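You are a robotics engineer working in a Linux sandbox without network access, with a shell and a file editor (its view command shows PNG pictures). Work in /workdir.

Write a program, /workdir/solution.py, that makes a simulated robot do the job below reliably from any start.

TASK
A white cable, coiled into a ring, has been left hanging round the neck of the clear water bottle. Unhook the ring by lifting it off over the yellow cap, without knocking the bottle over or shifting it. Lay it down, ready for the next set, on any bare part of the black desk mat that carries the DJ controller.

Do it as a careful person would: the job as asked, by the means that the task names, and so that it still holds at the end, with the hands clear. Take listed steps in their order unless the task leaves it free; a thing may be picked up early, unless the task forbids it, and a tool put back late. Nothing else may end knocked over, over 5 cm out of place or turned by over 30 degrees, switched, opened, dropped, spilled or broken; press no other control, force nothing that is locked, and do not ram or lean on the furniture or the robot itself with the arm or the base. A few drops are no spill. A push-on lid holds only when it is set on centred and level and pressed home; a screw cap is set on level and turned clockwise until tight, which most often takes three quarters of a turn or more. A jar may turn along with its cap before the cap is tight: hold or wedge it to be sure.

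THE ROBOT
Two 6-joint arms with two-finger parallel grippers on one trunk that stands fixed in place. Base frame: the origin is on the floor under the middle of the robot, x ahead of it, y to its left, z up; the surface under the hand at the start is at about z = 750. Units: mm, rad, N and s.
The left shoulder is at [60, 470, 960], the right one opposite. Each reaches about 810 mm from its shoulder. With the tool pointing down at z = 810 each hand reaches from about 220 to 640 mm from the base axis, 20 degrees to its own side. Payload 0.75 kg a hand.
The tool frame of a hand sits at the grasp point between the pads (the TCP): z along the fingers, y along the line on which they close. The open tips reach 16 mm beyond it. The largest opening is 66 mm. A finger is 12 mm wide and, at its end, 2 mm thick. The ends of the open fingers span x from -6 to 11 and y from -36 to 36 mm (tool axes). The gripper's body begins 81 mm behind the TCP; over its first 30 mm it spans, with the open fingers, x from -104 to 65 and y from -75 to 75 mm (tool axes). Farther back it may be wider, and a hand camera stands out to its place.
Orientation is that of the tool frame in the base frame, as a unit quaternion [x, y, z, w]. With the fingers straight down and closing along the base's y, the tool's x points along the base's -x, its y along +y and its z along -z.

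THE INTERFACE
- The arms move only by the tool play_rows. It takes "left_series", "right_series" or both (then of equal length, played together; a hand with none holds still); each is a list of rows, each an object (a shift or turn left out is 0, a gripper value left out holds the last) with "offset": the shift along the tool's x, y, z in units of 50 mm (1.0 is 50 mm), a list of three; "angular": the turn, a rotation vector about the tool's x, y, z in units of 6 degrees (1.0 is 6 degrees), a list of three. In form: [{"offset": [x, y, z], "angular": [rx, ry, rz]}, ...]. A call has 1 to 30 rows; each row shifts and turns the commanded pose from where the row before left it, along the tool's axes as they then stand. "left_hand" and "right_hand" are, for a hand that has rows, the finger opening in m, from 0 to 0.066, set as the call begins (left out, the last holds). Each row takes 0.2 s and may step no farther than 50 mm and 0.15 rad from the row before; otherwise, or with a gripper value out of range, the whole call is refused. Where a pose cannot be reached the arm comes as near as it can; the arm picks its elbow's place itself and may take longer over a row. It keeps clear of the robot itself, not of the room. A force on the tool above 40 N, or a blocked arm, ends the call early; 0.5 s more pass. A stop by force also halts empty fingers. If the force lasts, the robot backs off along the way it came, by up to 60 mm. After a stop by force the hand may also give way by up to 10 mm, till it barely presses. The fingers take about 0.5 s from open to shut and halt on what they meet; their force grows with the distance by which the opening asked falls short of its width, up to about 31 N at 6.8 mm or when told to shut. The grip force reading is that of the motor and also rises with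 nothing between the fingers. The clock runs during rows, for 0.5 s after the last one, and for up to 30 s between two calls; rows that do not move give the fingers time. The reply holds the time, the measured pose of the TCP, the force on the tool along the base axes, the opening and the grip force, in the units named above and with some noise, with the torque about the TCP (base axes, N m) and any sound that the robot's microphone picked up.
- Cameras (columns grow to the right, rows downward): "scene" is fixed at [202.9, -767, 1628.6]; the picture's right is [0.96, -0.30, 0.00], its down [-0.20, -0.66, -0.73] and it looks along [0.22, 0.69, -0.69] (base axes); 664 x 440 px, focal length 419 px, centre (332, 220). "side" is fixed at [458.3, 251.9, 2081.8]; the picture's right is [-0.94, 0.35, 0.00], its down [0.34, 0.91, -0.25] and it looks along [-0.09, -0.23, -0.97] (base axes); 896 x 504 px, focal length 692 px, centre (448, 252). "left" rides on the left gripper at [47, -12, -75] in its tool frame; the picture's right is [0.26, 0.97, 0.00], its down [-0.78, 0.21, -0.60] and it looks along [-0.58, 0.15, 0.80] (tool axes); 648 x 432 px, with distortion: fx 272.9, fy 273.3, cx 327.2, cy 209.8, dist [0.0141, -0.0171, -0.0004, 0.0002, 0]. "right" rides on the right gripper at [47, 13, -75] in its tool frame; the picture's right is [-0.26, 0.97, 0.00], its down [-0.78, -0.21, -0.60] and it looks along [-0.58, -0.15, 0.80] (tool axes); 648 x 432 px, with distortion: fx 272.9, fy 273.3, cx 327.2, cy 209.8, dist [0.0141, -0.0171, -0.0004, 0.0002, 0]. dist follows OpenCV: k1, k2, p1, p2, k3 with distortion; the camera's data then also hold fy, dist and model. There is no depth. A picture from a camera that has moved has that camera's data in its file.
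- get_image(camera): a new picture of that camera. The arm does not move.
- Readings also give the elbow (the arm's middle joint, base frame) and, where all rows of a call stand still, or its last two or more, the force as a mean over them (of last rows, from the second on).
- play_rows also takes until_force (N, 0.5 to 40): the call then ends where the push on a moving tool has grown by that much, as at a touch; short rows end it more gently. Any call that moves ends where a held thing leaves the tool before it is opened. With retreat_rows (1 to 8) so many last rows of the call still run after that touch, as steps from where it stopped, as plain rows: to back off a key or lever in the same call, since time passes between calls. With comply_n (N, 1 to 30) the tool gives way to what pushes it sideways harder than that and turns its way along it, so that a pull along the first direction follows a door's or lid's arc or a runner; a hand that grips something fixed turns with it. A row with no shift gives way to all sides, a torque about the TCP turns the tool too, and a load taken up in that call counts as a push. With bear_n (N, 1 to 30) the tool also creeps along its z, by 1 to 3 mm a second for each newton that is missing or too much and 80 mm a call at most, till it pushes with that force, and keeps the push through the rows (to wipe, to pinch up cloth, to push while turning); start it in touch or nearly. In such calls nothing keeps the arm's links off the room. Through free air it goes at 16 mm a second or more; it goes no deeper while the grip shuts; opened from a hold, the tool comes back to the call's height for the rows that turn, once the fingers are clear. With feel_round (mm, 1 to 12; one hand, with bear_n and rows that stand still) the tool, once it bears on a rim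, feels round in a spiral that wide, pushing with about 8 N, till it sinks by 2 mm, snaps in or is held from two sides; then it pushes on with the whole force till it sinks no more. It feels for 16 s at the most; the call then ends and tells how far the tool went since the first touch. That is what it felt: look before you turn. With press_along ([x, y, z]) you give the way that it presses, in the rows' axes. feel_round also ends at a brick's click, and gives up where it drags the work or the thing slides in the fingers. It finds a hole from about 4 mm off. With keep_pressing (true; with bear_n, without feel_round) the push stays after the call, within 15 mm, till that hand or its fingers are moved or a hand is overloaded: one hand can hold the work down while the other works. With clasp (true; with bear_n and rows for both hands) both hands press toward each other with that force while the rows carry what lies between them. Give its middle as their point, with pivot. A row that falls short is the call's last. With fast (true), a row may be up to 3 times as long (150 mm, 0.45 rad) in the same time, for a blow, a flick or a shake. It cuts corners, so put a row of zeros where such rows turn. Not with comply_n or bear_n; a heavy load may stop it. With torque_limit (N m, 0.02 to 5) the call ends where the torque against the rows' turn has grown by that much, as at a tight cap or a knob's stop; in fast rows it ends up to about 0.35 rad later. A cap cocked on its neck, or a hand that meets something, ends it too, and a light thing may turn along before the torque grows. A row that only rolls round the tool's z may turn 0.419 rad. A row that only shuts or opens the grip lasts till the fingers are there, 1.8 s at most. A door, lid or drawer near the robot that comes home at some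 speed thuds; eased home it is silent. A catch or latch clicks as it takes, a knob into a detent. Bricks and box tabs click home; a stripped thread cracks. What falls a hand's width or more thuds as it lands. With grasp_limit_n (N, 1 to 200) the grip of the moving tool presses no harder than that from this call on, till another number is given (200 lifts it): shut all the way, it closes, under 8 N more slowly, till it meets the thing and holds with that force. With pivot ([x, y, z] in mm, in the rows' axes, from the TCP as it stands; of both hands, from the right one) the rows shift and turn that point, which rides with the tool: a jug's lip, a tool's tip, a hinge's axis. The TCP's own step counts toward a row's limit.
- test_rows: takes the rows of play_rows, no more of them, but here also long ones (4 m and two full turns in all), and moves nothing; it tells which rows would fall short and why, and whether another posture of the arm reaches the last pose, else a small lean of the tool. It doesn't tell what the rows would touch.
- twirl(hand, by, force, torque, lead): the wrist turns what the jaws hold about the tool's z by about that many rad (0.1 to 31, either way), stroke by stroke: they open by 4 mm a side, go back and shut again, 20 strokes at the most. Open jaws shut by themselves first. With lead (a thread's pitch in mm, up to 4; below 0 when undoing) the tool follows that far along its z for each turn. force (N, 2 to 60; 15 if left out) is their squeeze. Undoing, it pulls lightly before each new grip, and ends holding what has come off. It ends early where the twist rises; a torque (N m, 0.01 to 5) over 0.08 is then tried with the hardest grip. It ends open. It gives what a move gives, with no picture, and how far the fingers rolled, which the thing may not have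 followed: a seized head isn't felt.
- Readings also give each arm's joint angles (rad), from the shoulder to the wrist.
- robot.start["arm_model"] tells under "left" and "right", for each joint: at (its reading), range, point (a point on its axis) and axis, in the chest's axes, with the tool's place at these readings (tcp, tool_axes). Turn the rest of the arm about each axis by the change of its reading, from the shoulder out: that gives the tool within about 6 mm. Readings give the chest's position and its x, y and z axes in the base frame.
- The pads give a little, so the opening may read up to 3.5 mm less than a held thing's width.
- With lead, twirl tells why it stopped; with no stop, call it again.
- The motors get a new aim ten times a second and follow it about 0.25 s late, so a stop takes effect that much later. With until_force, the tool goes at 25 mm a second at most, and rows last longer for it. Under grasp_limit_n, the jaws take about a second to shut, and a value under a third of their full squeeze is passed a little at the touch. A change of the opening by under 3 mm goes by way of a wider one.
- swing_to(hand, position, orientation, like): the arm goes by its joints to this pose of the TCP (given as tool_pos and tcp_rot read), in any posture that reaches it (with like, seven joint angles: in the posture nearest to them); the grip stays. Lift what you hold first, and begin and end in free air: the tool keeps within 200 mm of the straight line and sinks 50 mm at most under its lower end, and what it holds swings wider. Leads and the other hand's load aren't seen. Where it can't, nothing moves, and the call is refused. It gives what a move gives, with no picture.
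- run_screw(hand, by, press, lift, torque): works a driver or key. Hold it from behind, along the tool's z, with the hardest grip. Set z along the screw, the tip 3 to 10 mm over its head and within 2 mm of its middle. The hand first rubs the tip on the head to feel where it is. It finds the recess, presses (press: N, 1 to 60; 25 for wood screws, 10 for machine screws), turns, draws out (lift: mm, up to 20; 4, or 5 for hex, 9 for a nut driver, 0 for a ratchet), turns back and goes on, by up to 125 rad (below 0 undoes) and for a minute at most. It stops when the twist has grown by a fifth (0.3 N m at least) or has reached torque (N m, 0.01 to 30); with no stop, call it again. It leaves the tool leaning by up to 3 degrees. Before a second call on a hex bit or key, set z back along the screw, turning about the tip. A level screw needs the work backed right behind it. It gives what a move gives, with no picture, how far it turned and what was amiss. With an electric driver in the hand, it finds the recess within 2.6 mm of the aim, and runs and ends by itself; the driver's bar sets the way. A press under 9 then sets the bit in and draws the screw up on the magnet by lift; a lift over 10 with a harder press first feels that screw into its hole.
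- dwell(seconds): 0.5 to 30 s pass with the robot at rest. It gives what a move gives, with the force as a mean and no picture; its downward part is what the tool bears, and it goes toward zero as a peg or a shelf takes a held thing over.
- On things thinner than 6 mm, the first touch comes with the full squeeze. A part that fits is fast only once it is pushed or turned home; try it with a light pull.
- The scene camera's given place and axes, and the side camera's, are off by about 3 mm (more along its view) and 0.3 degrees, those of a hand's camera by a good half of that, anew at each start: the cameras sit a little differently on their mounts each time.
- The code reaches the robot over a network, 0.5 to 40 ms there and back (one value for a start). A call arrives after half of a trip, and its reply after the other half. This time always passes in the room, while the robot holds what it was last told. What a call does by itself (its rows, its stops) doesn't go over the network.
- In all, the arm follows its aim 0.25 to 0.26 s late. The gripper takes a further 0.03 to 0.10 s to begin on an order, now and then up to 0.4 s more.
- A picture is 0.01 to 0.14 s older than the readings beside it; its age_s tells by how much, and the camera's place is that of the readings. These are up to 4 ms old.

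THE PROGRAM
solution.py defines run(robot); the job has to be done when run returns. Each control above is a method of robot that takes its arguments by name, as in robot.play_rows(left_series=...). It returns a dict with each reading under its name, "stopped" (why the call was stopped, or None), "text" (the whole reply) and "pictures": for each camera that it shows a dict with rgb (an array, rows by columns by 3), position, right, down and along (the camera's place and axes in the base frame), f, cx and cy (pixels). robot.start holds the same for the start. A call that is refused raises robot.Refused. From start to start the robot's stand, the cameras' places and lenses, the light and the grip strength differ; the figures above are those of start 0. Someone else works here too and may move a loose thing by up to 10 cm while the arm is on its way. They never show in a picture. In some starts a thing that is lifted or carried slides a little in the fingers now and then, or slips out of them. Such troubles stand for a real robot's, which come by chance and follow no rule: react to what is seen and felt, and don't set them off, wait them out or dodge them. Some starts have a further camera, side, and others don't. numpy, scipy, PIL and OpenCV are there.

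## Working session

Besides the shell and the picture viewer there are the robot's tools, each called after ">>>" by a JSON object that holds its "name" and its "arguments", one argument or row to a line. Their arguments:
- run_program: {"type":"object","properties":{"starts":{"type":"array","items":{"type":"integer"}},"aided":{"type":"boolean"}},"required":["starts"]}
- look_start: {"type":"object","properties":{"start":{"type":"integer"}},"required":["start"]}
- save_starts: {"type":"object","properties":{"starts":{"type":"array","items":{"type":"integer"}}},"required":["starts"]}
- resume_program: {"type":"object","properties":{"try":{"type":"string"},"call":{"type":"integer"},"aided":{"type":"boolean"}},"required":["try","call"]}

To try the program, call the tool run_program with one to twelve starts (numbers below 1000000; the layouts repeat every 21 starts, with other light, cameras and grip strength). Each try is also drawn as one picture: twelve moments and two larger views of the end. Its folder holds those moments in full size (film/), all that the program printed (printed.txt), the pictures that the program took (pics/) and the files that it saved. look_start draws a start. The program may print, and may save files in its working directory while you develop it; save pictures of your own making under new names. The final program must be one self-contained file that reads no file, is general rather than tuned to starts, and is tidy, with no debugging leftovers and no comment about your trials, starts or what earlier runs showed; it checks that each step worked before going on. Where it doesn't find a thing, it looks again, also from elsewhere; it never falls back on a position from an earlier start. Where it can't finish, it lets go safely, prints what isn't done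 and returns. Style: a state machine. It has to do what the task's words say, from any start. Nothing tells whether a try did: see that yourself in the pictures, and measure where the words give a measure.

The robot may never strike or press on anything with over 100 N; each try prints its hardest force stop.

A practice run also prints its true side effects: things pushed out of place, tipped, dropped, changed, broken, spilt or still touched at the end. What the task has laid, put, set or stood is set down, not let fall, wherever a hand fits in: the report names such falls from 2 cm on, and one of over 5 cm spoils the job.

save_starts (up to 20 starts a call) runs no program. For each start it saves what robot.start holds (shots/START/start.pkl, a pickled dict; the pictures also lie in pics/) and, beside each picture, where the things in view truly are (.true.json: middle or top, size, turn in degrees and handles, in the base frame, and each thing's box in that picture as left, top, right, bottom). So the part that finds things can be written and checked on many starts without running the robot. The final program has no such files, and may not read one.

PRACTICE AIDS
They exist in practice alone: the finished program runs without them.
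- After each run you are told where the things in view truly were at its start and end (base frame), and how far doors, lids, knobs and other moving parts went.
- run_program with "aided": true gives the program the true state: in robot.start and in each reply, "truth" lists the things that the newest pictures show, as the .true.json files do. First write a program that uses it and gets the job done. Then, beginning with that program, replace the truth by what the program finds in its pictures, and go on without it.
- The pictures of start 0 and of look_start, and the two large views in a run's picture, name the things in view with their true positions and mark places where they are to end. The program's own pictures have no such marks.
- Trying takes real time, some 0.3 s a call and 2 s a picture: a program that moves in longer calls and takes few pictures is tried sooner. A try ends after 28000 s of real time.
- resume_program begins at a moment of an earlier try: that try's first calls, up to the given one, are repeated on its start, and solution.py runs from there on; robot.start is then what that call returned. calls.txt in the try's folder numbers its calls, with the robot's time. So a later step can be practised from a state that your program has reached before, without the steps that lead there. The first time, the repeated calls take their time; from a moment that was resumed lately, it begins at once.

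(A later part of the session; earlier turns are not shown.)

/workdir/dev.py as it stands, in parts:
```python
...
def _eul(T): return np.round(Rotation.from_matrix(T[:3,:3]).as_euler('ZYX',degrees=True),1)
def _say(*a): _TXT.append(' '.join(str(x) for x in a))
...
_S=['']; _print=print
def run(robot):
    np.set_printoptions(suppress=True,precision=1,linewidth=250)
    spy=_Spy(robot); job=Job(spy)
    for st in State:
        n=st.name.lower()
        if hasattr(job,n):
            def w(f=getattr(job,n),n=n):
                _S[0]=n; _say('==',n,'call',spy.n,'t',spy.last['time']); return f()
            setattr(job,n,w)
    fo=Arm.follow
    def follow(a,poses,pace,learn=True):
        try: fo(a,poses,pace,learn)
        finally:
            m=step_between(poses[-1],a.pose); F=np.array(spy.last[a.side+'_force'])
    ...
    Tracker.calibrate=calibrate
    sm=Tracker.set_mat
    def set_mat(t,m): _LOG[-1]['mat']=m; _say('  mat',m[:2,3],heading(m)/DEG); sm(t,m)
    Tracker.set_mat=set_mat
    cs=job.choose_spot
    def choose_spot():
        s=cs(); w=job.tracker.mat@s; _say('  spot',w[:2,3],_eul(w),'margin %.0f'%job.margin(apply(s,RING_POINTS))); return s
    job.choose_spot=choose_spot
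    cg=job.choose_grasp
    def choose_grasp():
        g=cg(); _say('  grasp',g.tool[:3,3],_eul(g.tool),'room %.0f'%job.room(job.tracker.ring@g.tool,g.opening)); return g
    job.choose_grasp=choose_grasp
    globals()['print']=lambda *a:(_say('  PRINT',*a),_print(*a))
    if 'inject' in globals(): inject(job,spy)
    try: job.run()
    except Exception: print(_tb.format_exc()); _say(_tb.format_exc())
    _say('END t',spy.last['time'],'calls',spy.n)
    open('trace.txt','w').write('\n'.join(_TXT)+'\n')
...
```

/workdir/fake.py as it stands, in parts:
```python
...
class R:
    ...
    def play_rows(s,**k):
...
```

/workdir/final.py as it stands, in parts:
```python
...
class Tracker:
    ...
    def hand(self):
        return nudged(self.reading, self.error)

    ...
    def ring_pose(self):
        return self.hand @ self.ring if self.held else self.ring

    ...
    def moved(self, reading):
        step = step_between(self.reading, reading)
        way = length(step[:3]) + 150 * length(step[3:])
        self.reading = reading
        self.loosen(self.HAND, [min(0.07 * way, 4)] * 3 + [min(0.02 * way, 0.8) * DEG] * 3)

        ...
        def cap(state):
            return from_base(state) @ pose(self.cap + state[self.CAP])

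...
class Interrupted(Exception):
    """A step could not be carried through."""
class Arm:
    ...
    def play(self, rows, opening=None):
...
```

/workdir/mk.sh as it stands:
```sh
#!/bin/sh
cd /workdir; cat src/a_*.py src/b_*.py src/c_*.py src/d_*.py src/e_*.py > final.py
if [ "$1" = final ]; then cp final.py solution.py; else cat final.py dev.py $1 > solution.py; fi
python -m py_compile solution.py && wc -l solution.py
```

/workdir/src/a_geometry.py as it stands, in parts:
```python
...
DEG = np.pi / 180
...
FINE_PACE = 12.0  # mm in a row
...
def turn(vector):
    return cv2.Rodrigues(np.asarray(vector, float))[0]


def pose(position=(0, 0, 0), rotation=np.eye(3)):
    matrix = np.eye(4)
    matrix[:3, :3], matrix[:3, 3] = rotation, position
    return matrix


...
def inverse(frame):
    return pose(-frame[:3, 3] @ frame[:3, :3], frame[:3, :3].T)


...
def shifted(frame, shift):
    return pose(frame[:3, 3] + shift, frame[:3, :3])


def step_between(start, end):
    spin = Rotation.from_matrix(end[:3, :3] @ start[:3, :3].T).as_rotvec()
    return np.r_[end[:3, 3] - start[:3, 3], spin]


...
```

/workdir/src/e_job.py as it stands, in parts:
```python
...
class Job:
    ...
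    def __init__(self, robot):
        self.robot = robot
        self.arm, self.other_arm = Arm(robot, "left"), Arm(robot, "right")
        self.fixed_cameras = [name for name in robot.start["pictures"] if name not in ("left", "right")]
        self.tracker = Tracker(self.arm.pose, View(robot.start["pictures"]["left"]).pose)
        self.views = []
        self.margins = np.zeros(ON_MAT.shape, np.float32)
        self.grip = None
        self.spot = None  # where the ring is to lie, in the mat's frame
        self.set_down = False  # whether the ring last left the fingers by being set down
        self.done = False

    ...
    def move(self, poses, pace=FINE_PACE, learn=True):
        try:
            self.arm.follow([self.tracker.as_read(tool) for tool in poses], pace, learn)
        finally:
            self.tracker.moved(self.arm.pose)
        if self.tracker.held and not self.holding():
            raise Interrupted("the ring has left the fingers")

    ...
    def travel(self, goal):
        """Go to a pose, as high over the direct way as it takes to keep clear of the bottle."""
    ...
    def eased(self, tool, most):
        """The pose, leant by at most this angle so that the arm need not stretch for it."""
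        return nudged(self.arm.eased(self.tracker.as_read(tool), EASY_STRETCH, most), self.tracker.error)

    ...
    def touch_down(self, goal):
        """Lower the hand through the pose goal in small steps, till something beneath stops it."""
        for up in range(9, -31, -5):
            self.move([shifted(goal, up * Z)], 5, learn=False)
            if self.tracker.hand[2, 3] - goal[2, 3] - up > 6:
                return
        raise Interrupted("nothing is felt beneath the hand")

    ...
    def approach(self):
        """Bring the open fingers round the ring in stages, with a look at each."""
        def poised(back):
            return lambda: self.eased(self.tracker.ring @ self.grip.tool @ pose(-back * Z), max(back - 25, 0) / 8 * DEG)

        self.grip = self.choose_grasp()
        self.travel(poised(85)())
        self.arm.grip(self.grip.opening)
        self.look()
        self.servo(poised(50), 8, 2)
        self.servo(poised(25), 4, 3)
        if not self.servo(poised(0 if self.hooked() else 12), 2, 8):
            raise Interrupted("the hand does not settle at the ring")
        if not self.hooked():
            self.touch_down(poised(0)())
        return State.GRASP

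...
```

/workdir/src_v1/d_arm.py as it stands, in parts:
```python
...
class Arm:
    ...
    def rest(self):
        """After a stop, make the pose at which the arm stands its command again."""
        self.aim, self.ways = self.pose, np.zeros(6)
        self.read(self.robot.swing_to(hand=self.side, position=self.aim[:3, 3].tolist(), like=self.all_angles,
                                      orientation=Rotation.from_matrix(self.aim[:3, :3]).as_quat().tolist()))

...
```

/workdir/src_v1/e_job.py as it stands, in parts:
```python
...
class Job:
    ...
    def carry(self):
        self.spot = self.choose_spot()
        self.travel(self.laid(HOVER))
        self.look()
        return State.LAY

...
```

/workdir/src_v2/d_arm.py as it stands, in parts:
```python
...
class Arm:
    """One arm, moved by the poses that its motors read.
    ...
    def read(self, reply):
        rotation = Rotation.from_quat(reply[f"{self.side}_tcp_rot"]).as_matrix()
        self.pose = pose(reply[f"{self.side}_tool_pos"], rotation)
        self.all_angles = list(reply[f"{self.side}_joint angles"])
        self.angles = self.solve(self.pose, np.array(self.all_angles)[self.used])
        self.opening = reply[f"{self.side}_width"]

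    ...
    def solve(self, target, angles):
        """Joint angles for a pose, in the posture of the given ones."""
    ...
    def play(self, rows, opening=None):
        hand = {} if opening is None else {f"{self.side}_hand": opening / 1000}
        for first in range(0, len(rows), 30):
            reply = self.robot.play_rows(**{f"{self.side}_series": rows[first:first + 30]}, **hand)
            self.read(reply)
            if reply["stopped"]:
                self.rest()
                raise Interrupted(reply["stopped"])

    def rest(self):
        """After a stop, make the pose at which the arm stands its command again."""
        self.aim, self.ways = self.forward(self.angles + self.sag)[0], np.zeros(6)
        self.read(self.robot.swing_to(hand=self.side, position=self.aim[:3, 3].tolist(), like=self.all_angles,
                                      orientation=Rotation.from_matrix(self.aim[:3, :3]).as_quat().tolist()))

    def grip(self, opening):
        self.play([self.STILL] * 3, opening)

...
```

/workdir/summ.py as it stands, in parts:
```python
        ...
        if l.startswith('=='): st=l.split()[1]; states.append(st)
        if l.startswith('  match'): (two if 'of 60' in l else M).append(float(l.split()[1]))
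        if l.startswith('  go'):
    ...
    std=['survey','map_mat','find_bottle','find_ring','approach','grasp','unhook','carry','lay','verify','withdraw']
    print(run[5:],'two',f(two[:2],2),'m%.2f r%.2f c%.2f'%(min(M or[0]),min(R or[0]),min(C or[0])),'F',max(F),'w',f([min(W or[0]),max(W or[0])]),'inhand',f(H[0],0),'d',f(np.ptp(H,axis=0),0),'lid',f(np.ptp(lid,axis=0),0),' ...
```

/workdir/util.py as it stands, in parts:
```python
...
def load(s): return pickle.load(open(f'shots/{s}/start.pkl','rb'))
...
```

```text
truly, at the start (base frame, mm): coiled cable middle [393.0, 150.0, 906.0], turned 1.0 degrees; desk mat middle [364.0, -237.0, 751.0], turned -90.0 degrees; lid middle [370.0, 150.0, 960.0], turned -90.0 degrees; water bottle middle [370.0, 150.0, 856.0], turned -90.0 degrees; left filter knob middle [305.0, -216.0, 794.0], turned to -0.0 degrees (shut -140.0, open 140.0); left bass knob middle [328.0, -216.0, 794.0], turned to -0.0 degrees (shut -140.0, open 140.0); left channel fader middle [285.0, -217.0, 792.0], slid to 36.0 (shut 0.0, open 36.0); left jog wheel middle [329.0, -152.0, 793.0], turned to -0.0 degrees (shut 0.0, open 360.0); left treble knob middle [350.0, -217.0, 794.0], turned to -0.0 degrees (shut -140.0, open 140.0); main level knob middle [283.0, -242.0, 793.0], turned to 50.0 degrees (shut -140.0, open 140.0); headphone level knob middle [326.0, -242.0, 793.0], turned to -0.0 degrees (shut -140.0, open 140.0); left deck fourth pad middle [268.0, -188.0, 787.0], slid to -0.0 (shut 0.0, open 2.0); left deck third pad middle [268.0, -169.0, 787.0], slid to -0.0 (shut 0.0, open 2.0); left listen key middle [305.0, -233.0, 787.0], slid to -0.0 (shut 0.0, open 2.0); left gain knob middle [373.0, -217.0, 794.0], turned to 40.0 degrees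 (shut -140.0, open 140.0); left deck second pad middle [268.0, -149.0, 787.0], slid to -0.0 (shut 0.0, open 2.0)
truly, at the end (base frame, mm): coiled cable middle [295.0, -29.0, 760.0], turned 0.0 degrees; desk mat middle [365.0, -237.0, 751.0], turned -90.0 degrees; lid middle [370.0, 150.0, 960.0], turned -90.0 degrees; water bottle middle [370.0, 150.0, 856.0], turned -90.0 degrees; speaker volume down key middle [327.0, -688.0, 817.0], slid to -0.0 (shut 0.0, open 2.0); speaker volume up key middle [318.0, -701.0, 817.0], slid to -0.0 (shut 0.0, open 2.0); speaker pairing key middle [308.0, -713.0, 817.0], slid to -0.0 (shut 0.0, open 2.0); speaker power key middle [299.0, -726.0, 817.0], slid to -0.0 (shut 0.0, open 2.0); sixth sample pad middle [225.0, -605.0, 774.0], slid to -0.0 (shut 0.0, open 2.0); second sample pad middle [249.0, -623.0, 774.0], slid to -0.0 (shut 0.0, open 2.0); seventh sample pad middle [205.0, -630.0, 774.0], slid to -0.0 (shut 0.0, open 2.0); third sample pad middle [229.0, -649.0, 774.0], slid to -0.0 (shut 0.0, open 2.0); fifth sample pad middle [245.0, -579.0, 774.0], slid to -0.0 (shut 0.0, open 2.0); first sample pad middle [269.0, -597.0, 774.0], slid to -0.0 (shut 0.0, open 2.0); roll mode key middle [273.0, -641.0, 774.0], slid to -0.0 (shut 0.0, open 2.0); eighth sample pad middle [185.0, -656.0, 774.0], slid to -0.0 (shut 0.0, open 2.0)
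truly, parts that move: left filter knob turns from -140 (shut) to 140 (open) degrees: -0 at the start, -0 to -0 on the way, 0 at the end; left bass knob turns from -140 (shut) to 140 (open) degrees: -0 at the start, -0 to -0 on the way, 0 at the end; left channel fader slides from 0 (shut) to 36 (open) mm: 36 at the start, 36 to 36 on the way, 36 at the end; left jog wheel turns from 0 (shut) to 360 (open) degrees: -0 at the start, -0 to -0 on the way, 0 at the end; left treble knob turns from -140 (shut) to 140 (open) degrees: -0 at the start, -0 to -0 on the way, 0 at the end; main level knob turns from -140 (shut) to 140 (open) degrees: 50 at the start, 50 to 50 on the way, 50 at the end; headphone level knob turns from -140 (shut) to 140 (open) degrees: -0 at the start, -0 to -0 on the way, -0 at the end; left deck fourth pad slides from 0 (shut) to 2 (open) mm: -0 at the start, -0 to -0 on the way, -0 at the end
The ring lies on the bare mat.

start 11011: the program ran to its end; ended at 84 s after 66 calls; force stops 0; side effects: none; picture: runs/011_start11011/film.png
truly, at the start (base frame, mm): coiled cable middle [393.0, 100.0, 906.0], turned 1.0 degrees; desk mat middle [364.0, -287.0, 751.0], turned -90.0 degrees; lid middle [370.0, 100.0, 960.0], turned -90.0 degrees; water bottle middle [370.0, 100.0, 856.0], turned -90.0 degrees; left treble knob middle [350.0, -267.0, 794.0], turned to -0.0 degrees (shut -140.0, open 140.0); left bass knob middle [328.0, -266.0, 794.0], turned to -0.0 degrees (shut -140.0, open 140.0); left gain knob middle [373.0, -267.0, 794.0], turned to 40.0 degrees (shut -140.0, open 140.0); left jog wheel middle [329.0, -202.0, 793.0], turned to -0.0 degrees (shut 0.0, open 360.0); left filter knob middle [305.0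, -266.0, 794.0], turned to -0.0 degrees (shut -140.0, open 140.0); browse knob middle [368.0, -293.0, 794.0], turned to -0.0 degrees (shut 0.0, open 360.0); headphone level knob middle [326.0, -292.0, 793.0], turned to -0.0 degrees (shut -140.0, open 140.0); left channel fader middle [285.0, -267.0, 792.0], slid to 36.0 (shut 0.0, open 36.0); left load key middle [347.0, -286.0, 787.0], slid to -0.0 (shut 0.0, open 2.0); right treble knob middle [350.0, -319.0, 794.0], turned to -0.0 degrees (shut -140.0, open 140.0); right bass knob middle [327.0, -318.0, 794.0], turned to -0.0 degrees (shut -140.0, open 140.0); main level knob middle [283.0, -292.0, 793.0], turned to 50.0 degrees (shut -140.0, open 140.0)
truly, at the end (base frame, mm): coiled cable middle [292.0, -79.0, 760.0], turned 2.0 degrees; desk mat middle [364.0, -287.0, 751.0], turned -90.0 degrees; lid middle [370.0, 100.0, 960.0], turned -90.0 degrees; water bottle middle [370.0, 100.0, 856.0], turned -90.0 degrees; slim mixer right fader middle [263.0, -536.0, 792.0], slid to 4.1 (shut 0.0, open 42.0); slim mixer crossfader middle [238.0, -524.0, 792.0], slid to 36.0 (shut 0.0, open 36.0); fifth sample pad middle [245.0, -629.0, 774.0], slid to -0.0 (shut 0.0, open 2.0); fourth bank key middle [255.0, -600.0, 773.0], slid to -0.0 (shut 0.0, open 2.0); speaker volume down key middle [327.0, -738.0, 817.0], slid to -0.0 (shut 0.0, open 2.0); sixth sample pad middle [225.0, -655.0, 774.0], slid to -0.0 (shut 0.0, open 2.0); third bank key middle [269.0, -610.0, 773.0], slid to -0.0 (shut 0.0, open 2.0); first sample pad middle [269.0, -647.0, 774.0], slid to -0.0 (shut 0.0, open 2.0); second bank key middle [282.0, -620.0, 774.0], slid to -0.0 (shut 0.0, open 2.0); second sample pad middle [249.0, -673.0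, 774.0], slid to -0.0 (shut 0.0, open 2.0); first bank key middle [295.0, -630.0, 774.0], slid to -0.0 (shut 0.0, open 2.0); seventh sample pad middle [205.0, -680.0, 774.0], slid to -0.0 (shut 0.0, open 2.0)
truly, parts that move: left treble knob turns from -140 (shut) to 140 (open) degrees: -0 at the start, -0 to -0 on the way, -0 at the end; left bass knob turns from -140 (shut) to 140 (open) degrees: -0 at the start, -0 to -0 on the way, -0 at the end; left gain knob turns from -140 (shut) to 140 (open) degrees: 40 at the start, 40 to 40 on the way, 40 at the end; left jog wheel turns from 0 (shut) to 360 (open) degrees: -0 at the start, -0 to -0 on the way, -0 at the end; left filter knob turns from -140 (shut) to 140 (open) degrees: -0 at the start, -0 to -0 on the way, -0 at the end; browse knob turns from 0 (shut) to 360 (open) degrees: -0 at the start, -0 to -0 on the way, -0 at the end; headphone level knob turns from -140 (shut) to 140 (open) degrees: -0 at the start, -0 to -0 on the way, -0 at the end; left channel fader slides from 0 (shut) to 36 (open) mm: 36 at the start, 36 to 36 on the way, 36 at the end
The ring lies on the bare mat.

start 12012: the program ran to its end; ended at 82 s after 63 calls; force stops 0; side effects: none; picture: runs/011_start12012/film.png
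truly, at the start (base frame, mm): coiled cable middle [443.0, 200.0, 906.0], turned 1.0 degrees; desk mat middle [414.0, -187.0, 751.0], turned -90.0 degrees; lid middle [420.0, 200.0, 960.0], turned -90.0 degrees; water bottle middle [420.0, 200.0, 856.0], turned -90.0 degrees; left filter knob middle [355.0, -166.0, 794.0], turned to -0.0 degrees (shut -140.0, open 140.0); left channel fader middle [335.0, -167.0, 792.0], slid to 36.0 (shut 0.0, open 36.0); left deck fourth pad middle [318.0, -138.0, 787.0], slid to -0.0 (shut 0.0, open 2.0); left bass knob middle [378.0, -166.0, 794.0], turned to -0.0 degrees (shut -140.0, open 140.0); left deck third pad middle [318.0, -119.0, 787.0], slid to -0.0 (shut 0.0, open 2.0); main level knob middle [333.0, -192.0, 793.0], turned to 50.0 degrees (shut -140.0, open 140.0); left jog wheel middle [379.0, -102.0, 793.0], turned to -0.0 degrees (shut 0.0, open 360.0); left deck second pad middle [318.0, -99.0, 787.0], slid to -0.0 (shut 0.0, open 2.0); crossfader middle [281.0, -171.0, 792.0], slid to 0.8 (shut 0.0, open 42.0); left beat key middle [284.0, -134.0, 787.0], slid to -0.0 (shut 0.0, open 2.0); left cue key middle [284.0, -108.0, 787.0], slid to -0.0 (shut 0.0, open 2.0); headphone level knob middle [376.0, -192.0, 793.0], turned to -0.0 degrees (shut -140.0, open 140.0)
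truly, at the end (base frame, mm): coiled cable middle [341.0, 13.0, 760.0], turned 0.0 degrees; desk mat middle [415.0, -187.0, 751.0], turned -90.0 degrees; lid middle [420.0, 200.0, 960.0], turned -90.0 degrees; water bottle middle [420.0, 200.0, 856.0], turned -90.0 degrees; speaker power key middle [349.0, -676.0, 817.0], slid to -0.0 (shut 0.0, open 2.0); speaker pairing key middle [358.0, -663.0, 817.0], slid to -0.0 (shut 0.0, open 2.0); speaker volume up key middle [368.0, -651.0, 817.0], slid to -0.0 (shut 0.0, open 2.0); speaker volume down key middle [377.0, -638.0, 817.0], slid to -0.0 (shut 0.0, open 2.0); eighth sample pad middle [235.0, -606.0, 774.0], slid to -0.0 (shut 0.0, open 2.0); pad controller tap key middle [224.0, -634.0, 773.0], slid to -0.0 (shut 0.0, open 2.0); pad controller shift key middle [210.0, -624.0, 773.0], slid to -0.0 (shut 0.0, open 2.0); pad controller mute key middle [237.0, -644.0, 773.0], slid to -0.0 (shut 0.0, open 2.0); fourth sample pad middle [260.0, -625.0, 774.0], slid to -0.0 (shut 0.0, open 2.0); loop length knob middle [269.0, -669.0, 779.0], turned to 0.0 degrees (shut -140.0, open 140.0); pad controller stop key middle [250.0, -654.0, 773.0], slid to -0.0 (shut 0.0, open 2.0); seventh sample pad middle [255.0, -580.0, 774.0], slid to -0.0 (shut 0.0, open 2.0)
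truly, parts that move: left filter knob turns from -140 (shut) to 140 (open) degrees: -0 at the start, -0 to -0 on the way, -0 at the end; left channel fader slides from 0 (shut) to 36 (open) mm: 36 at the start, 36 to 36 on the way, 36 at the end; left deck fourth pad slides from 0 (shut) to 2 (open) mm: -0 at the start, -0 to -0 on the way, -0 at the end; left bass knob turns from -140 (shut) to 140 (open) degrees: -0 at the start, -0 to -0 on the way, -0 at the end; left deck third pad slides from 0 (shut) to 2 (open) mm: -0 at the start, -0 to -0 on the way, -0 at the end; main level knob turns from -140 (shut) to 140 (open) degrees: 50 at the start, 50 to 50 on the way, 50 at the end; left jog wheel turns from 0 (shut) to 360 (open) degrees: -0 at the start, -0 to -0 on the way, -0 at the end; left deck second pad slides from 0 (shut) to 2 (open) mm: -0 at the start, -0 to -0 on the way, -0 at the end
The ring lies on the bare mat.
```

```bash
cd /workdir; python summ.py 'runs/011*'; sed -n '/== carry/,$p' runs/011_start6006/trace.txt | cut -c1-240; tail -12 runs/011_start6006/calls.txt | cut -c1-200
```

```text
011_start1001 two [0.65 0.56] m0.40 r0.38 c0.29 F 27 w [34.0 34.0] inhand [-58 2 -8 -1 -8 0] d [1 0 0 1 1 1] lid [0 0 0] err [-0 3 -4 2 -1 -2]  
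011_start2002 two [0.68 0.55] m0.38 r0.39 c0.38 F 30 w [34.1 34.1] inhand [-60 0 -6 0 -8 -0] d [1 0 1 1 1 1] lid [0 0 0] err [2 -0 -2 -0 3 2]  
011_start3003 two [0.65 0.56] m0.36 r0.36 c0.33 F 27 w [33.9 33.9] inhand [-56 1 -8 -0 -8 -1] d [0 0 0 1 1 1] lid [0 0 0] err [-1 -1 -3 2 -0 -3]  
011_start4004 two [0.62 0.54] m0.35 r0.32 c0.35 F 24 w [31.5 31.7] inhand [-56 -1 -11 1 -8 -2] d [1 0 1 1 2 1] lid [0 0 0] err [2 2 -4 2 -1 -2]  
011_start5005 two [0.64 0.57] m0.43 r0.37 c0.36 F 30 w [33.8 33.8] inhand [-60 0 -8 0 -7 -0] d [1 0 1 1 2 1] lid [0 0 0] err [1 5 -2 -0 3 1]  
011_start6006 two [0.64 0.55] m0.40 r0.39 c0.33 F 27 w [33.9 34.2] inhand [-58 -2 -6 3 -7 -2] d [2 1 3 1 3 2] lid [0 0 0] err [0 0 -3 2 -0 -2] !! survey map_ma find_b find_r approa grasp unhook carry lay recove withdr
011_start7007 two [0.68 0.57] m0.36 r0.32 c0.33 F 25 w [32.3 32.3] inhand [-60 -0 -9 1 -8 -1] d [2 1 2 1 2 1] lid [0 0 0] err [0 -4 -4 1 -1 -3]  
011_start8008 two [0.67 0.57] m0.36 r0.38 c0.40 F 29 w [34.0 34.0] inhand [-62 2 -7 -1 -8 -0] d [1 0 1 1 1 1] lid [0 0 0] err [-1 -0 -2 -0 3 1]  
011_start9009 two [0.65 0.54] m0.44 r0.41 c0.34 F 26 w [34.0 34.0] inhand [-58 -1 -4 1 -7 -0] d [1 1 0 1 1 1] lid [0 0 0] err [2 -1 -3 2 -1 -2]  
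011_start10010 two [0.67 0.57] m0.36 r0.36 c0.31 F 25 w [33.0 33.3] inhand [-55 -1 -10 2 -7 -1] d [1 1 1 1 2 1] lid [0 0 0] err [2 1 -5 2 -1 -2]  
011_start11011 two [0.64 0.55] m0.38 r0.39 c0.37 F 29 w [34.0 34.2] inhand [-56 -2 -7 3 -8 -2] d [2 2 8 2 7 3] lid [0 0 0] err [3 3 -1 -0 3 1]  
011_start12012 two [0.64 0.55] m0.42 r0.40 c0.34 F 28 w [33.9 33.9] inhand [-58 1 -4 -0 -7 -0] d [1 1 1 1 2 1] lid [0 0 0] err [0 1 -3 2 -1 -3]  
== carry call 44 t 58.6
  spot [318.7  11.9] [1.6 0.  0. ] margin 28
  go 45 [377.4  13.8 834.6] miss [ 0.6 -0.9  1.2] [-0.1 -0.3 -0.2] st 541/561 F 21 w 33.9 sag [  1 -12  -1  -8  -3   1] fr [ 3 18  8  2  4  3]
  match 0.63 of 1
  see 46 {'ring': 0.51, 'mat': 0.37} err [ 0.5 -1.3 -2.4] [ 2.  -0.6 -1.9] cap [418.9 198.5 966.1] ring [321.4  10.7 829.8] [-0.6 -4.3 -0.8] inhand [-57.3  -1.6  -4.4] [  1.8  -4.  179.2] 
== lay call 46 t 63.8
  go 47 [377.2  15.4 800.4] miss [ 0.8 -0.   2.1] [ 0.2 -0.6 -0.1] st 536/536 F 7 w 33.9 sag [  0 -10  -1  -8  -3  -2] fr [ 4 19  8  2  4  2]
  match 0.76 of 1
  see 48 {'ring': 0.52, 'mat': 0.32} err [ 0.5 -1.1 -2.3] [ 2.  -0.6 -1.9] cap [418.9 198.5 966.1] ring [321.2  13.3 795.3] [-0.4 -4.4 -0.2] inhand [-57.6  -1.4  -4.1] [  1.7  -4.2 179.5] 
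  go 49 [377.2  15.2 784.3] miss [1.1 0.5 0.8] [ 0.1 -0.5 -0.2] st 535/536 F 6 w 33.9 sag [ 0 -9 -3 -4 -2 -3] fr [ 4 20  7  4  3  3]
  match 0.80 of 1
  see 50 {'ring': 0.54, 'mat': 0.34} err [ 0.5 -1.2 -2.5] [ 2.  -0.6 -1.9] cap [418.9 198.5 966.1] ring [321.3  13.4 778. ] [-0.5 -4.1  0.1] inhand [-57.9  -1.3  -3.9] [  1.7  -4.4 179.7] 
  go 51 [377.2  15.3 779.5] miss [1.  1.  1.4] [-0.1 -0.1 -0.2] st 535/535 F 8 w 33.9 sag [ 0 -9 -3 -4 -2 -3] fr [ 4 20  7  4  3  3]
  go 52 [377.2  15.3 774.5] miss [-1.3  0.2 -0.8] [ 0.3  0.1 -0.2] st 535/535 F 22 w 33.9 sag [ 0 -9 -3 -4 -2 -3] fr [ 4 20  7  4  3  3]
  go 53 [377.2  15.3 769.5] miss [-0.2  0.5  1.8] [0.1 0.1 0.2] st 535/535 F 13 w 33.9 sag [ 0 -9 -3 -4 -2 -3] fr [ 4 20  7  4  3  3]
  go 54 [377.2  15.3 764.5] miss [-0.   0.2  6.6] [0.2 0.1 0. ] st 536/535 F 15 w 33.9 sag [ 0 -9 -3 -4 -2 -3] fr [ 4 20  7  4  3  3]
  !! 55 play_rows stopped in row 1 (left hand): the force on the tool passed its limit at 40 N (the readings are from after the stop); the commanded pose is now the measured one | ["left joints allow a turn about the tool's z of: [1.047, -5
  PRINT LAY: stopped in row 1 (left hand): the force on the tool passed its limit at 40 N (the readings are from after the stop); the commanded pose is now the measured one
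== recover call 56 t 72.1
== withdraw call 56 t 72.1
  go 57 [ 453.4  199.8 1033.5] miss [ 1.4  0.5 -6. ] [0.8 0.4 0.1] st 509/538 F 20 w 45.9 sag [ 0 -9 -3 -4 -2 -3] fr [ 4 20  7  4  3  3]
  see 58 {'cap': 0.48, 'mat': 0.58} err [ 2.4 -1.2  1.9] [ 2.6 -0.8 -1.9] cap [419.1 198.2 965.9] ring 
  go 59 [ 372.   259.7 1079.1] miss [ 2.   1.5 -1.2] [ 0.4  0.4 -0.3] st 457/509 F 16 w 45.9 sag [ 0 -9 -3 -4 -2 -3] fr [ 4 20  7  4  3  3]
  PRINT The ring lies on the bare mat.
END t 80.0 calls 59
48 65.4 s get_image
49 66.5 s play_rows
50 66.6 s get_image
51 67.7 s play_rows
52 68.7 s play_rows
53 69.6 s play_rows
54 70.5 s play_rows
55 71.3 s play_rows
56 72.1 s swing_to
57 77.3 s play_rows
58 77.3 s get_image
59 80.0 s play_rows
```

```bash
cd /workdir; python - <<'E'
def edit(p,*pairs):
    s=open(p).read()
    for a,b in pairs:
        assert s.count(a)==1,(s.count(a),a)
        s=s.replace(a,b)
    open(p,'w').write(s)
s=open('src/e_job.py').read().replace('self.done','self.laid'); open('src/e_job.py','w').write(s)
edit('src/e_job.py',('''        """Lower the hand through the pose goal in small steps, till something beneath stops it."""
''','''        """Lower the hand through the pose goal in small steps till something beneath stops it; then ease off."""
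'''),('''up > 6:
                return
''','''up > 6:
                self.move([self.tracker.hand], 5, learn=False)
                return
'''),('''        self.laid = False
''','''        self.laid = False  # whether it has been seen to lie on the bare mat
'''))
s=open('src/d_arm.py').read(); a=s.index('    def rest(self):'); b=s.index('    def grip(self, opening):'); open('src/d_arm.py','w').write(s[:a]+s[b:])
edit('src/d_arm.py',('''                self.rest()
''','''                self.aim, self.ways = self.pose, np.zeros(6)
'''),('''        self.all_angles = list(reply[f"{self.side}_joint angles"])
        self.angles = self.solve(self.pose, np.array(self.all_angles)[self.used])
''','''        self.angles = self.solve(self.pose, np.array(reply[f"{self.side}_joint angles"])[self.used])
'''))
edit('dev.py',('''        if hasattr(job,n):''','''        if callable(getattr(job,n,None)):'''),
('''    cg=job.choose_grasp
''','''    lg=job.let_go
    def let_go():
        t=job.tracker
        if t.ring is not None: _say('  release z %.1f'%t.ring_pose[2,3],_eul(t.ring_pose),'F',spy.last['left_force'])
        lg()
    job.let_go=let_go
    gr=Arm.grip
    def grip(a,o):
        p=a.pose; gr(a,o); _say('  grip',spy.n,'%.0f'%o,'w',a.opening,'moved',step_between(p,a.pose)[:3],'F',spy.last['left_force'])
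    Arm.grip=grip
    cg=job.choose_grasp
'''))
edit('summ.py',("""        if l.startswith('  match')""","""        if l.startswith('  release'): tm.append(float(l.split()[2]))
        if l.startswith('  match')"""),("""'lid',f(np.ptp(lid,axis=0),0),'err',f(err if err is not None else [],0),""","""'rel',f(tm,0),"""))
E
./mk.sh; sed -n '/== approach/,/== unhook/p' runs/011_start4004/trace.txt | cut -c1-200 | grep -v match
```

```text
1323 solution.py
== approach call 16 t 35.1
  grasp [59.1  0.5  2.2] [  0.  -8. 180.] room 19
  go 17 [439.9 152.8 982.6] miss [ 1.6 -0.8 -1.7] [-0.4  0.7 -0.3] st 556/554 F 24 w 65.9 sag [0 0 0 0 0 0] fr [ 4 20 13  4  7  6]
  see 19 {'cap': 0.41, 'ring': 0.46, 'mat': 0.43} err [-0.5  1.8 -1.8] [ 2.  -2.4 -1.9] cap [367.7 150.7 965.9] ring [373.  150.1 913.8] [ 1.6 14.6  3.2] 
  go 20 [437.  147.6 952.5] miss [-0.7  0.2 -6.9] [0.1 0.6 0.3] st 553/554 F 7 w 56.1 sag [ 1 -4 -5 -3  4 -1] fr [ 4 18 10  6  5  5]
  see 21 {'cap': 0.41, 'ring': 0.47, 'mat': 0.48} err [ 0.8  2.2 -2.1] [ 1.7 -1.9 -1.9] cap [367.9 150.8 966. ] ring [373.1 150.1 913.7] [ 1.5 15.1  3.9] 
  go 22 [433.  148.1 927.3] miss [-0.6  0.4 -1.8] [ 0.4  0.6 -0.4] st 547/546 F 8 w 56.1 sag [ 1 -4 -1 -3 -2  2] fr [ 4 18 13  5  8  4]
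  see 23 {'cap': 0.36, 'ring': 0.4, 'mat': 0.48} err [ 1.4  2.1 -2.3] [ 1.7 -1.5 -2. ] cap [368.2 150.7 966. ] ring [373.2 150.  913.5] [ 1.6 15.9  3.8] 
  go 24 [429.2 149.8 901.8] miss [-1.6 -1.5 -1.8] [-0.1  0.1  0.1] st 535/535 F 19 w 56.1 sag [ 1 -4 -3 -5  0  0] fr [ 4 18 12  5  7  3]
  see 25 {'cap': 0.37, 'ring': 0.38, 'mat': 0.45} err [ 1.7  1.8 -3.4] [ 1.7 -1.1 -2.4] cap [368.9 150.6 966. ] ring [373.2 149.9 912.9] [ 1.6 16.4  3.7] 
  go 26 [428.8 150.  901.8] miss [-2.6  0.8 -2.8] [ 0.5  0.6 -0.1] st 534/535 F 10 w 56.1 sag [ 0 -6 -3 -5 -2  0] fr [ 5 19 12  5  6  3]
  see 27 {'cap': 0.35, 'ring': 0.38, 'mat': 0.44} err [ 1.8  1.7 -3.8] [ 1.7 -1.1 -2.4] cap [369.1 150.5 966.1] ring [373.3 149.8 912.6] [ 1.5 16.7  3.7] 
  go 28 [428.7 150.  901.6] miss [ 2.2 -1.   3.3] [-0.6 -0.2 -0.1] st 537/536 F 9 w 56.1 sag [ 1 -6  2 -8 -2  3] fr [ 4 19  9  3  6  2]
  see 29 {'cap': 0.41, 'ring': 0.4, 'mat': 0.48} err [ 1.9  1.6 -3.8] [ 1.7 -1.2 -2.4] cap [369.3 150.3 966.1] ring [373.2 149.7 912.5] [ 1.5 16.8  3.7] 
  go 30 [428.4 149.9 901.4] miss [-2.5 -0.3 -2.2] [0.3 0.4 0.1] st 535/536 F 5 w 56.1 sag [-1 -7 -1 -8 -2  0] fr [ 3 19  8  3  6  2]
  see 31 {'cap': 0.38, 'ring': 0.38, 'mat': 0.45} err [ 2.1  1.5 -3.5] [ 1.7 -1.2 -2.4] cap [369.4 150.2 966.1] ring [373.1 149.6 912.4] [ 1.5 17.   3.7] 
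== grasp call 31 t 48.0
  see 34 {'cap': 0.35, 'ring': 0.39, 'mat': 0.47} err [ 2.1  1.5 -3.7] [ 1.7 -1.2 -2.4] cap [369.5 150.1 966.1] ring [373.9 150.  912.5] [ 0.3 17.2  2.8] inhand [-55.9  -0.8 -10.7] [  1.4  -7.5 178.5]
== unhook call 34 t 50.8
```

```bash
cd /workdir; cat > mkinj.py <<'E'
# mkinj.py 'start:fault' ... -> inj.py
import sys,util
tab={}
for a in sys.argv[1:]:
    s,f=a.split(':',1); tab[tuple(round(x) for x in util.load(int(s))['pictures']['scene']['position'])]=f
open('inj.py','w').write('_TAB=%r\n'%tab+open('inj_body.py').read())
E
cat > inj_body.py <<'E'
def inject(job,spy):
    key=tuple(round(x) for x in spy.start['pictures']['scene']['position'])
    faults=_TAB.get(key,'').split('+'); _say('FAULT',faults); _print('FAULT',faults)
    def drop():
        _say('  DROP at',job.tracker.ring_pose[:3,3])
        job.arm.play([Arm.STILL]*4,55); job.arm.play([Arm.STILL]*4,0)
    def at_move(state,k,action):
        mv=job.move; c=[0]
        def move(poses,pace=FINE_PACE,learn=True):
            if _S[0]==state:
                c[0]+=1
                if c[0]==k: return action(mv,poses,pace,learn)
            return mv(poses,pace,learn)
        job.move=move
    for f in faults:
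        p=f.split(',')
        if p[0]=='drop':      # drop,state,k,fraction
            def act(mv,poses,pace,learn,fr=float(p[3]) if len(p)>3 else 1):
                mv(poses[:max(1,round(fr*len(poses)))],pace,learn); drop(); job.arm.aim=job.arm.pose; raise Interrupted('injected: the held thing left the tool')
            at_move(p[1],int(p[2]),act)
        if p[0]=='dropat':    # dropat,dx,dy,z,yaw : carry the ring there (from the cap) and drop it
            def act(mv,poses,pace,learn,q=[float(x) for x in p[1:]]):
                t=job.tracker; g=pose((t.cap[0]+q[0],t.cap[1]+q[1],q[2]),turn(q[3]*DEG*Z)@turn((q[4] if len(q)>4 else 0)*DEG*X))@inverse(t.ring)
                job.travel(job.eased(g,12*DEG)); drop(); job.arm.aim=job.arm.pose; raise Interrupted('injected: the held thing left the tool')
            at_move('carry',1,act)
        if p[0]=='stop':
            def act(mv,poses,pace,learn):
                mv(poses[:max(1,len(poses)//2)],pace,learn)
                r=spy.play_rows(left_series=[{'offset':[0,0,-0.2]}],until_force=0.5); job.arm.read(r); job.arm.aim=job.arm.pose; job.arm.ways=np.zeros(6); job.tracker.moved(job.arm.pose); raise Interrupted('injected stop: %s'%r['stopped'])
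            at_move(p[1],int(p[2]),act)
        if p[0]=='moved':     # the belief jumps as if the bottle had been moved the other way
            def act(mv,poses,pace,learn,d=np.array([float(p[3]),float(p[4]),0])):
                t=job.tracker; t.cap=t.cap+d; t.ring=shifted(t.ring,d) if t.ring is not None else None; mv([shifted(x,d*(i+1)/len(poses)) for i,x in enumerate(poses)],pace,learn)
            at_move(p[1],int(p[2]),act)
        if p[0]=='loose':     # loosen the grip for a moment so that the ring pivots
            def act(mv,poses,pace,learn,w=float(p[3])):
                mv(poses,pace,learn); job.arm.play([Arm.STILL]*1,w); job.arm.play([Arm.STILL]*4,0); _say('  LOOSE',job.arm.opening)
            at_move(p[1],int(p[2]),act)
        if p[0]=='noside': job.fixed_cameras=['scene']
        if p[0]=='missgrasp':
            g=job.grasp; c=[0]
            def grasp():
                c[0]+=1
                if c[0]==1: job.move([job.tracker.hand@pose(-22*Z)])
                return g()
            job.grasp=grasp
        if p[0]=='setbacks': job.MOST_SETBACKS=int(p[1])
E
python - <<'E'
def edit(p,*pairs):
    s=open(p).read()
    for a,b in pairs:
        assert s.count(a)==1,(s.count(a),a)
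        s=s.replace(a,b)
    open(p,'w').write(s)
edit('src/e_job.py',("poised(85)","poised(100)"),("poised(50), 8, 2","poised(55), 8, 2"))
E
python mkinj.py 12:drop,unhook,2 13:drop,unhook,5 14:drop,carry,1,0.5 15:drop,carry,1,1 16:noside+moved,approach,1,-40,50 17:missgrasp+stop,lay,1; ./mk.sh inj.py
```

```text
1371 solution.py
```

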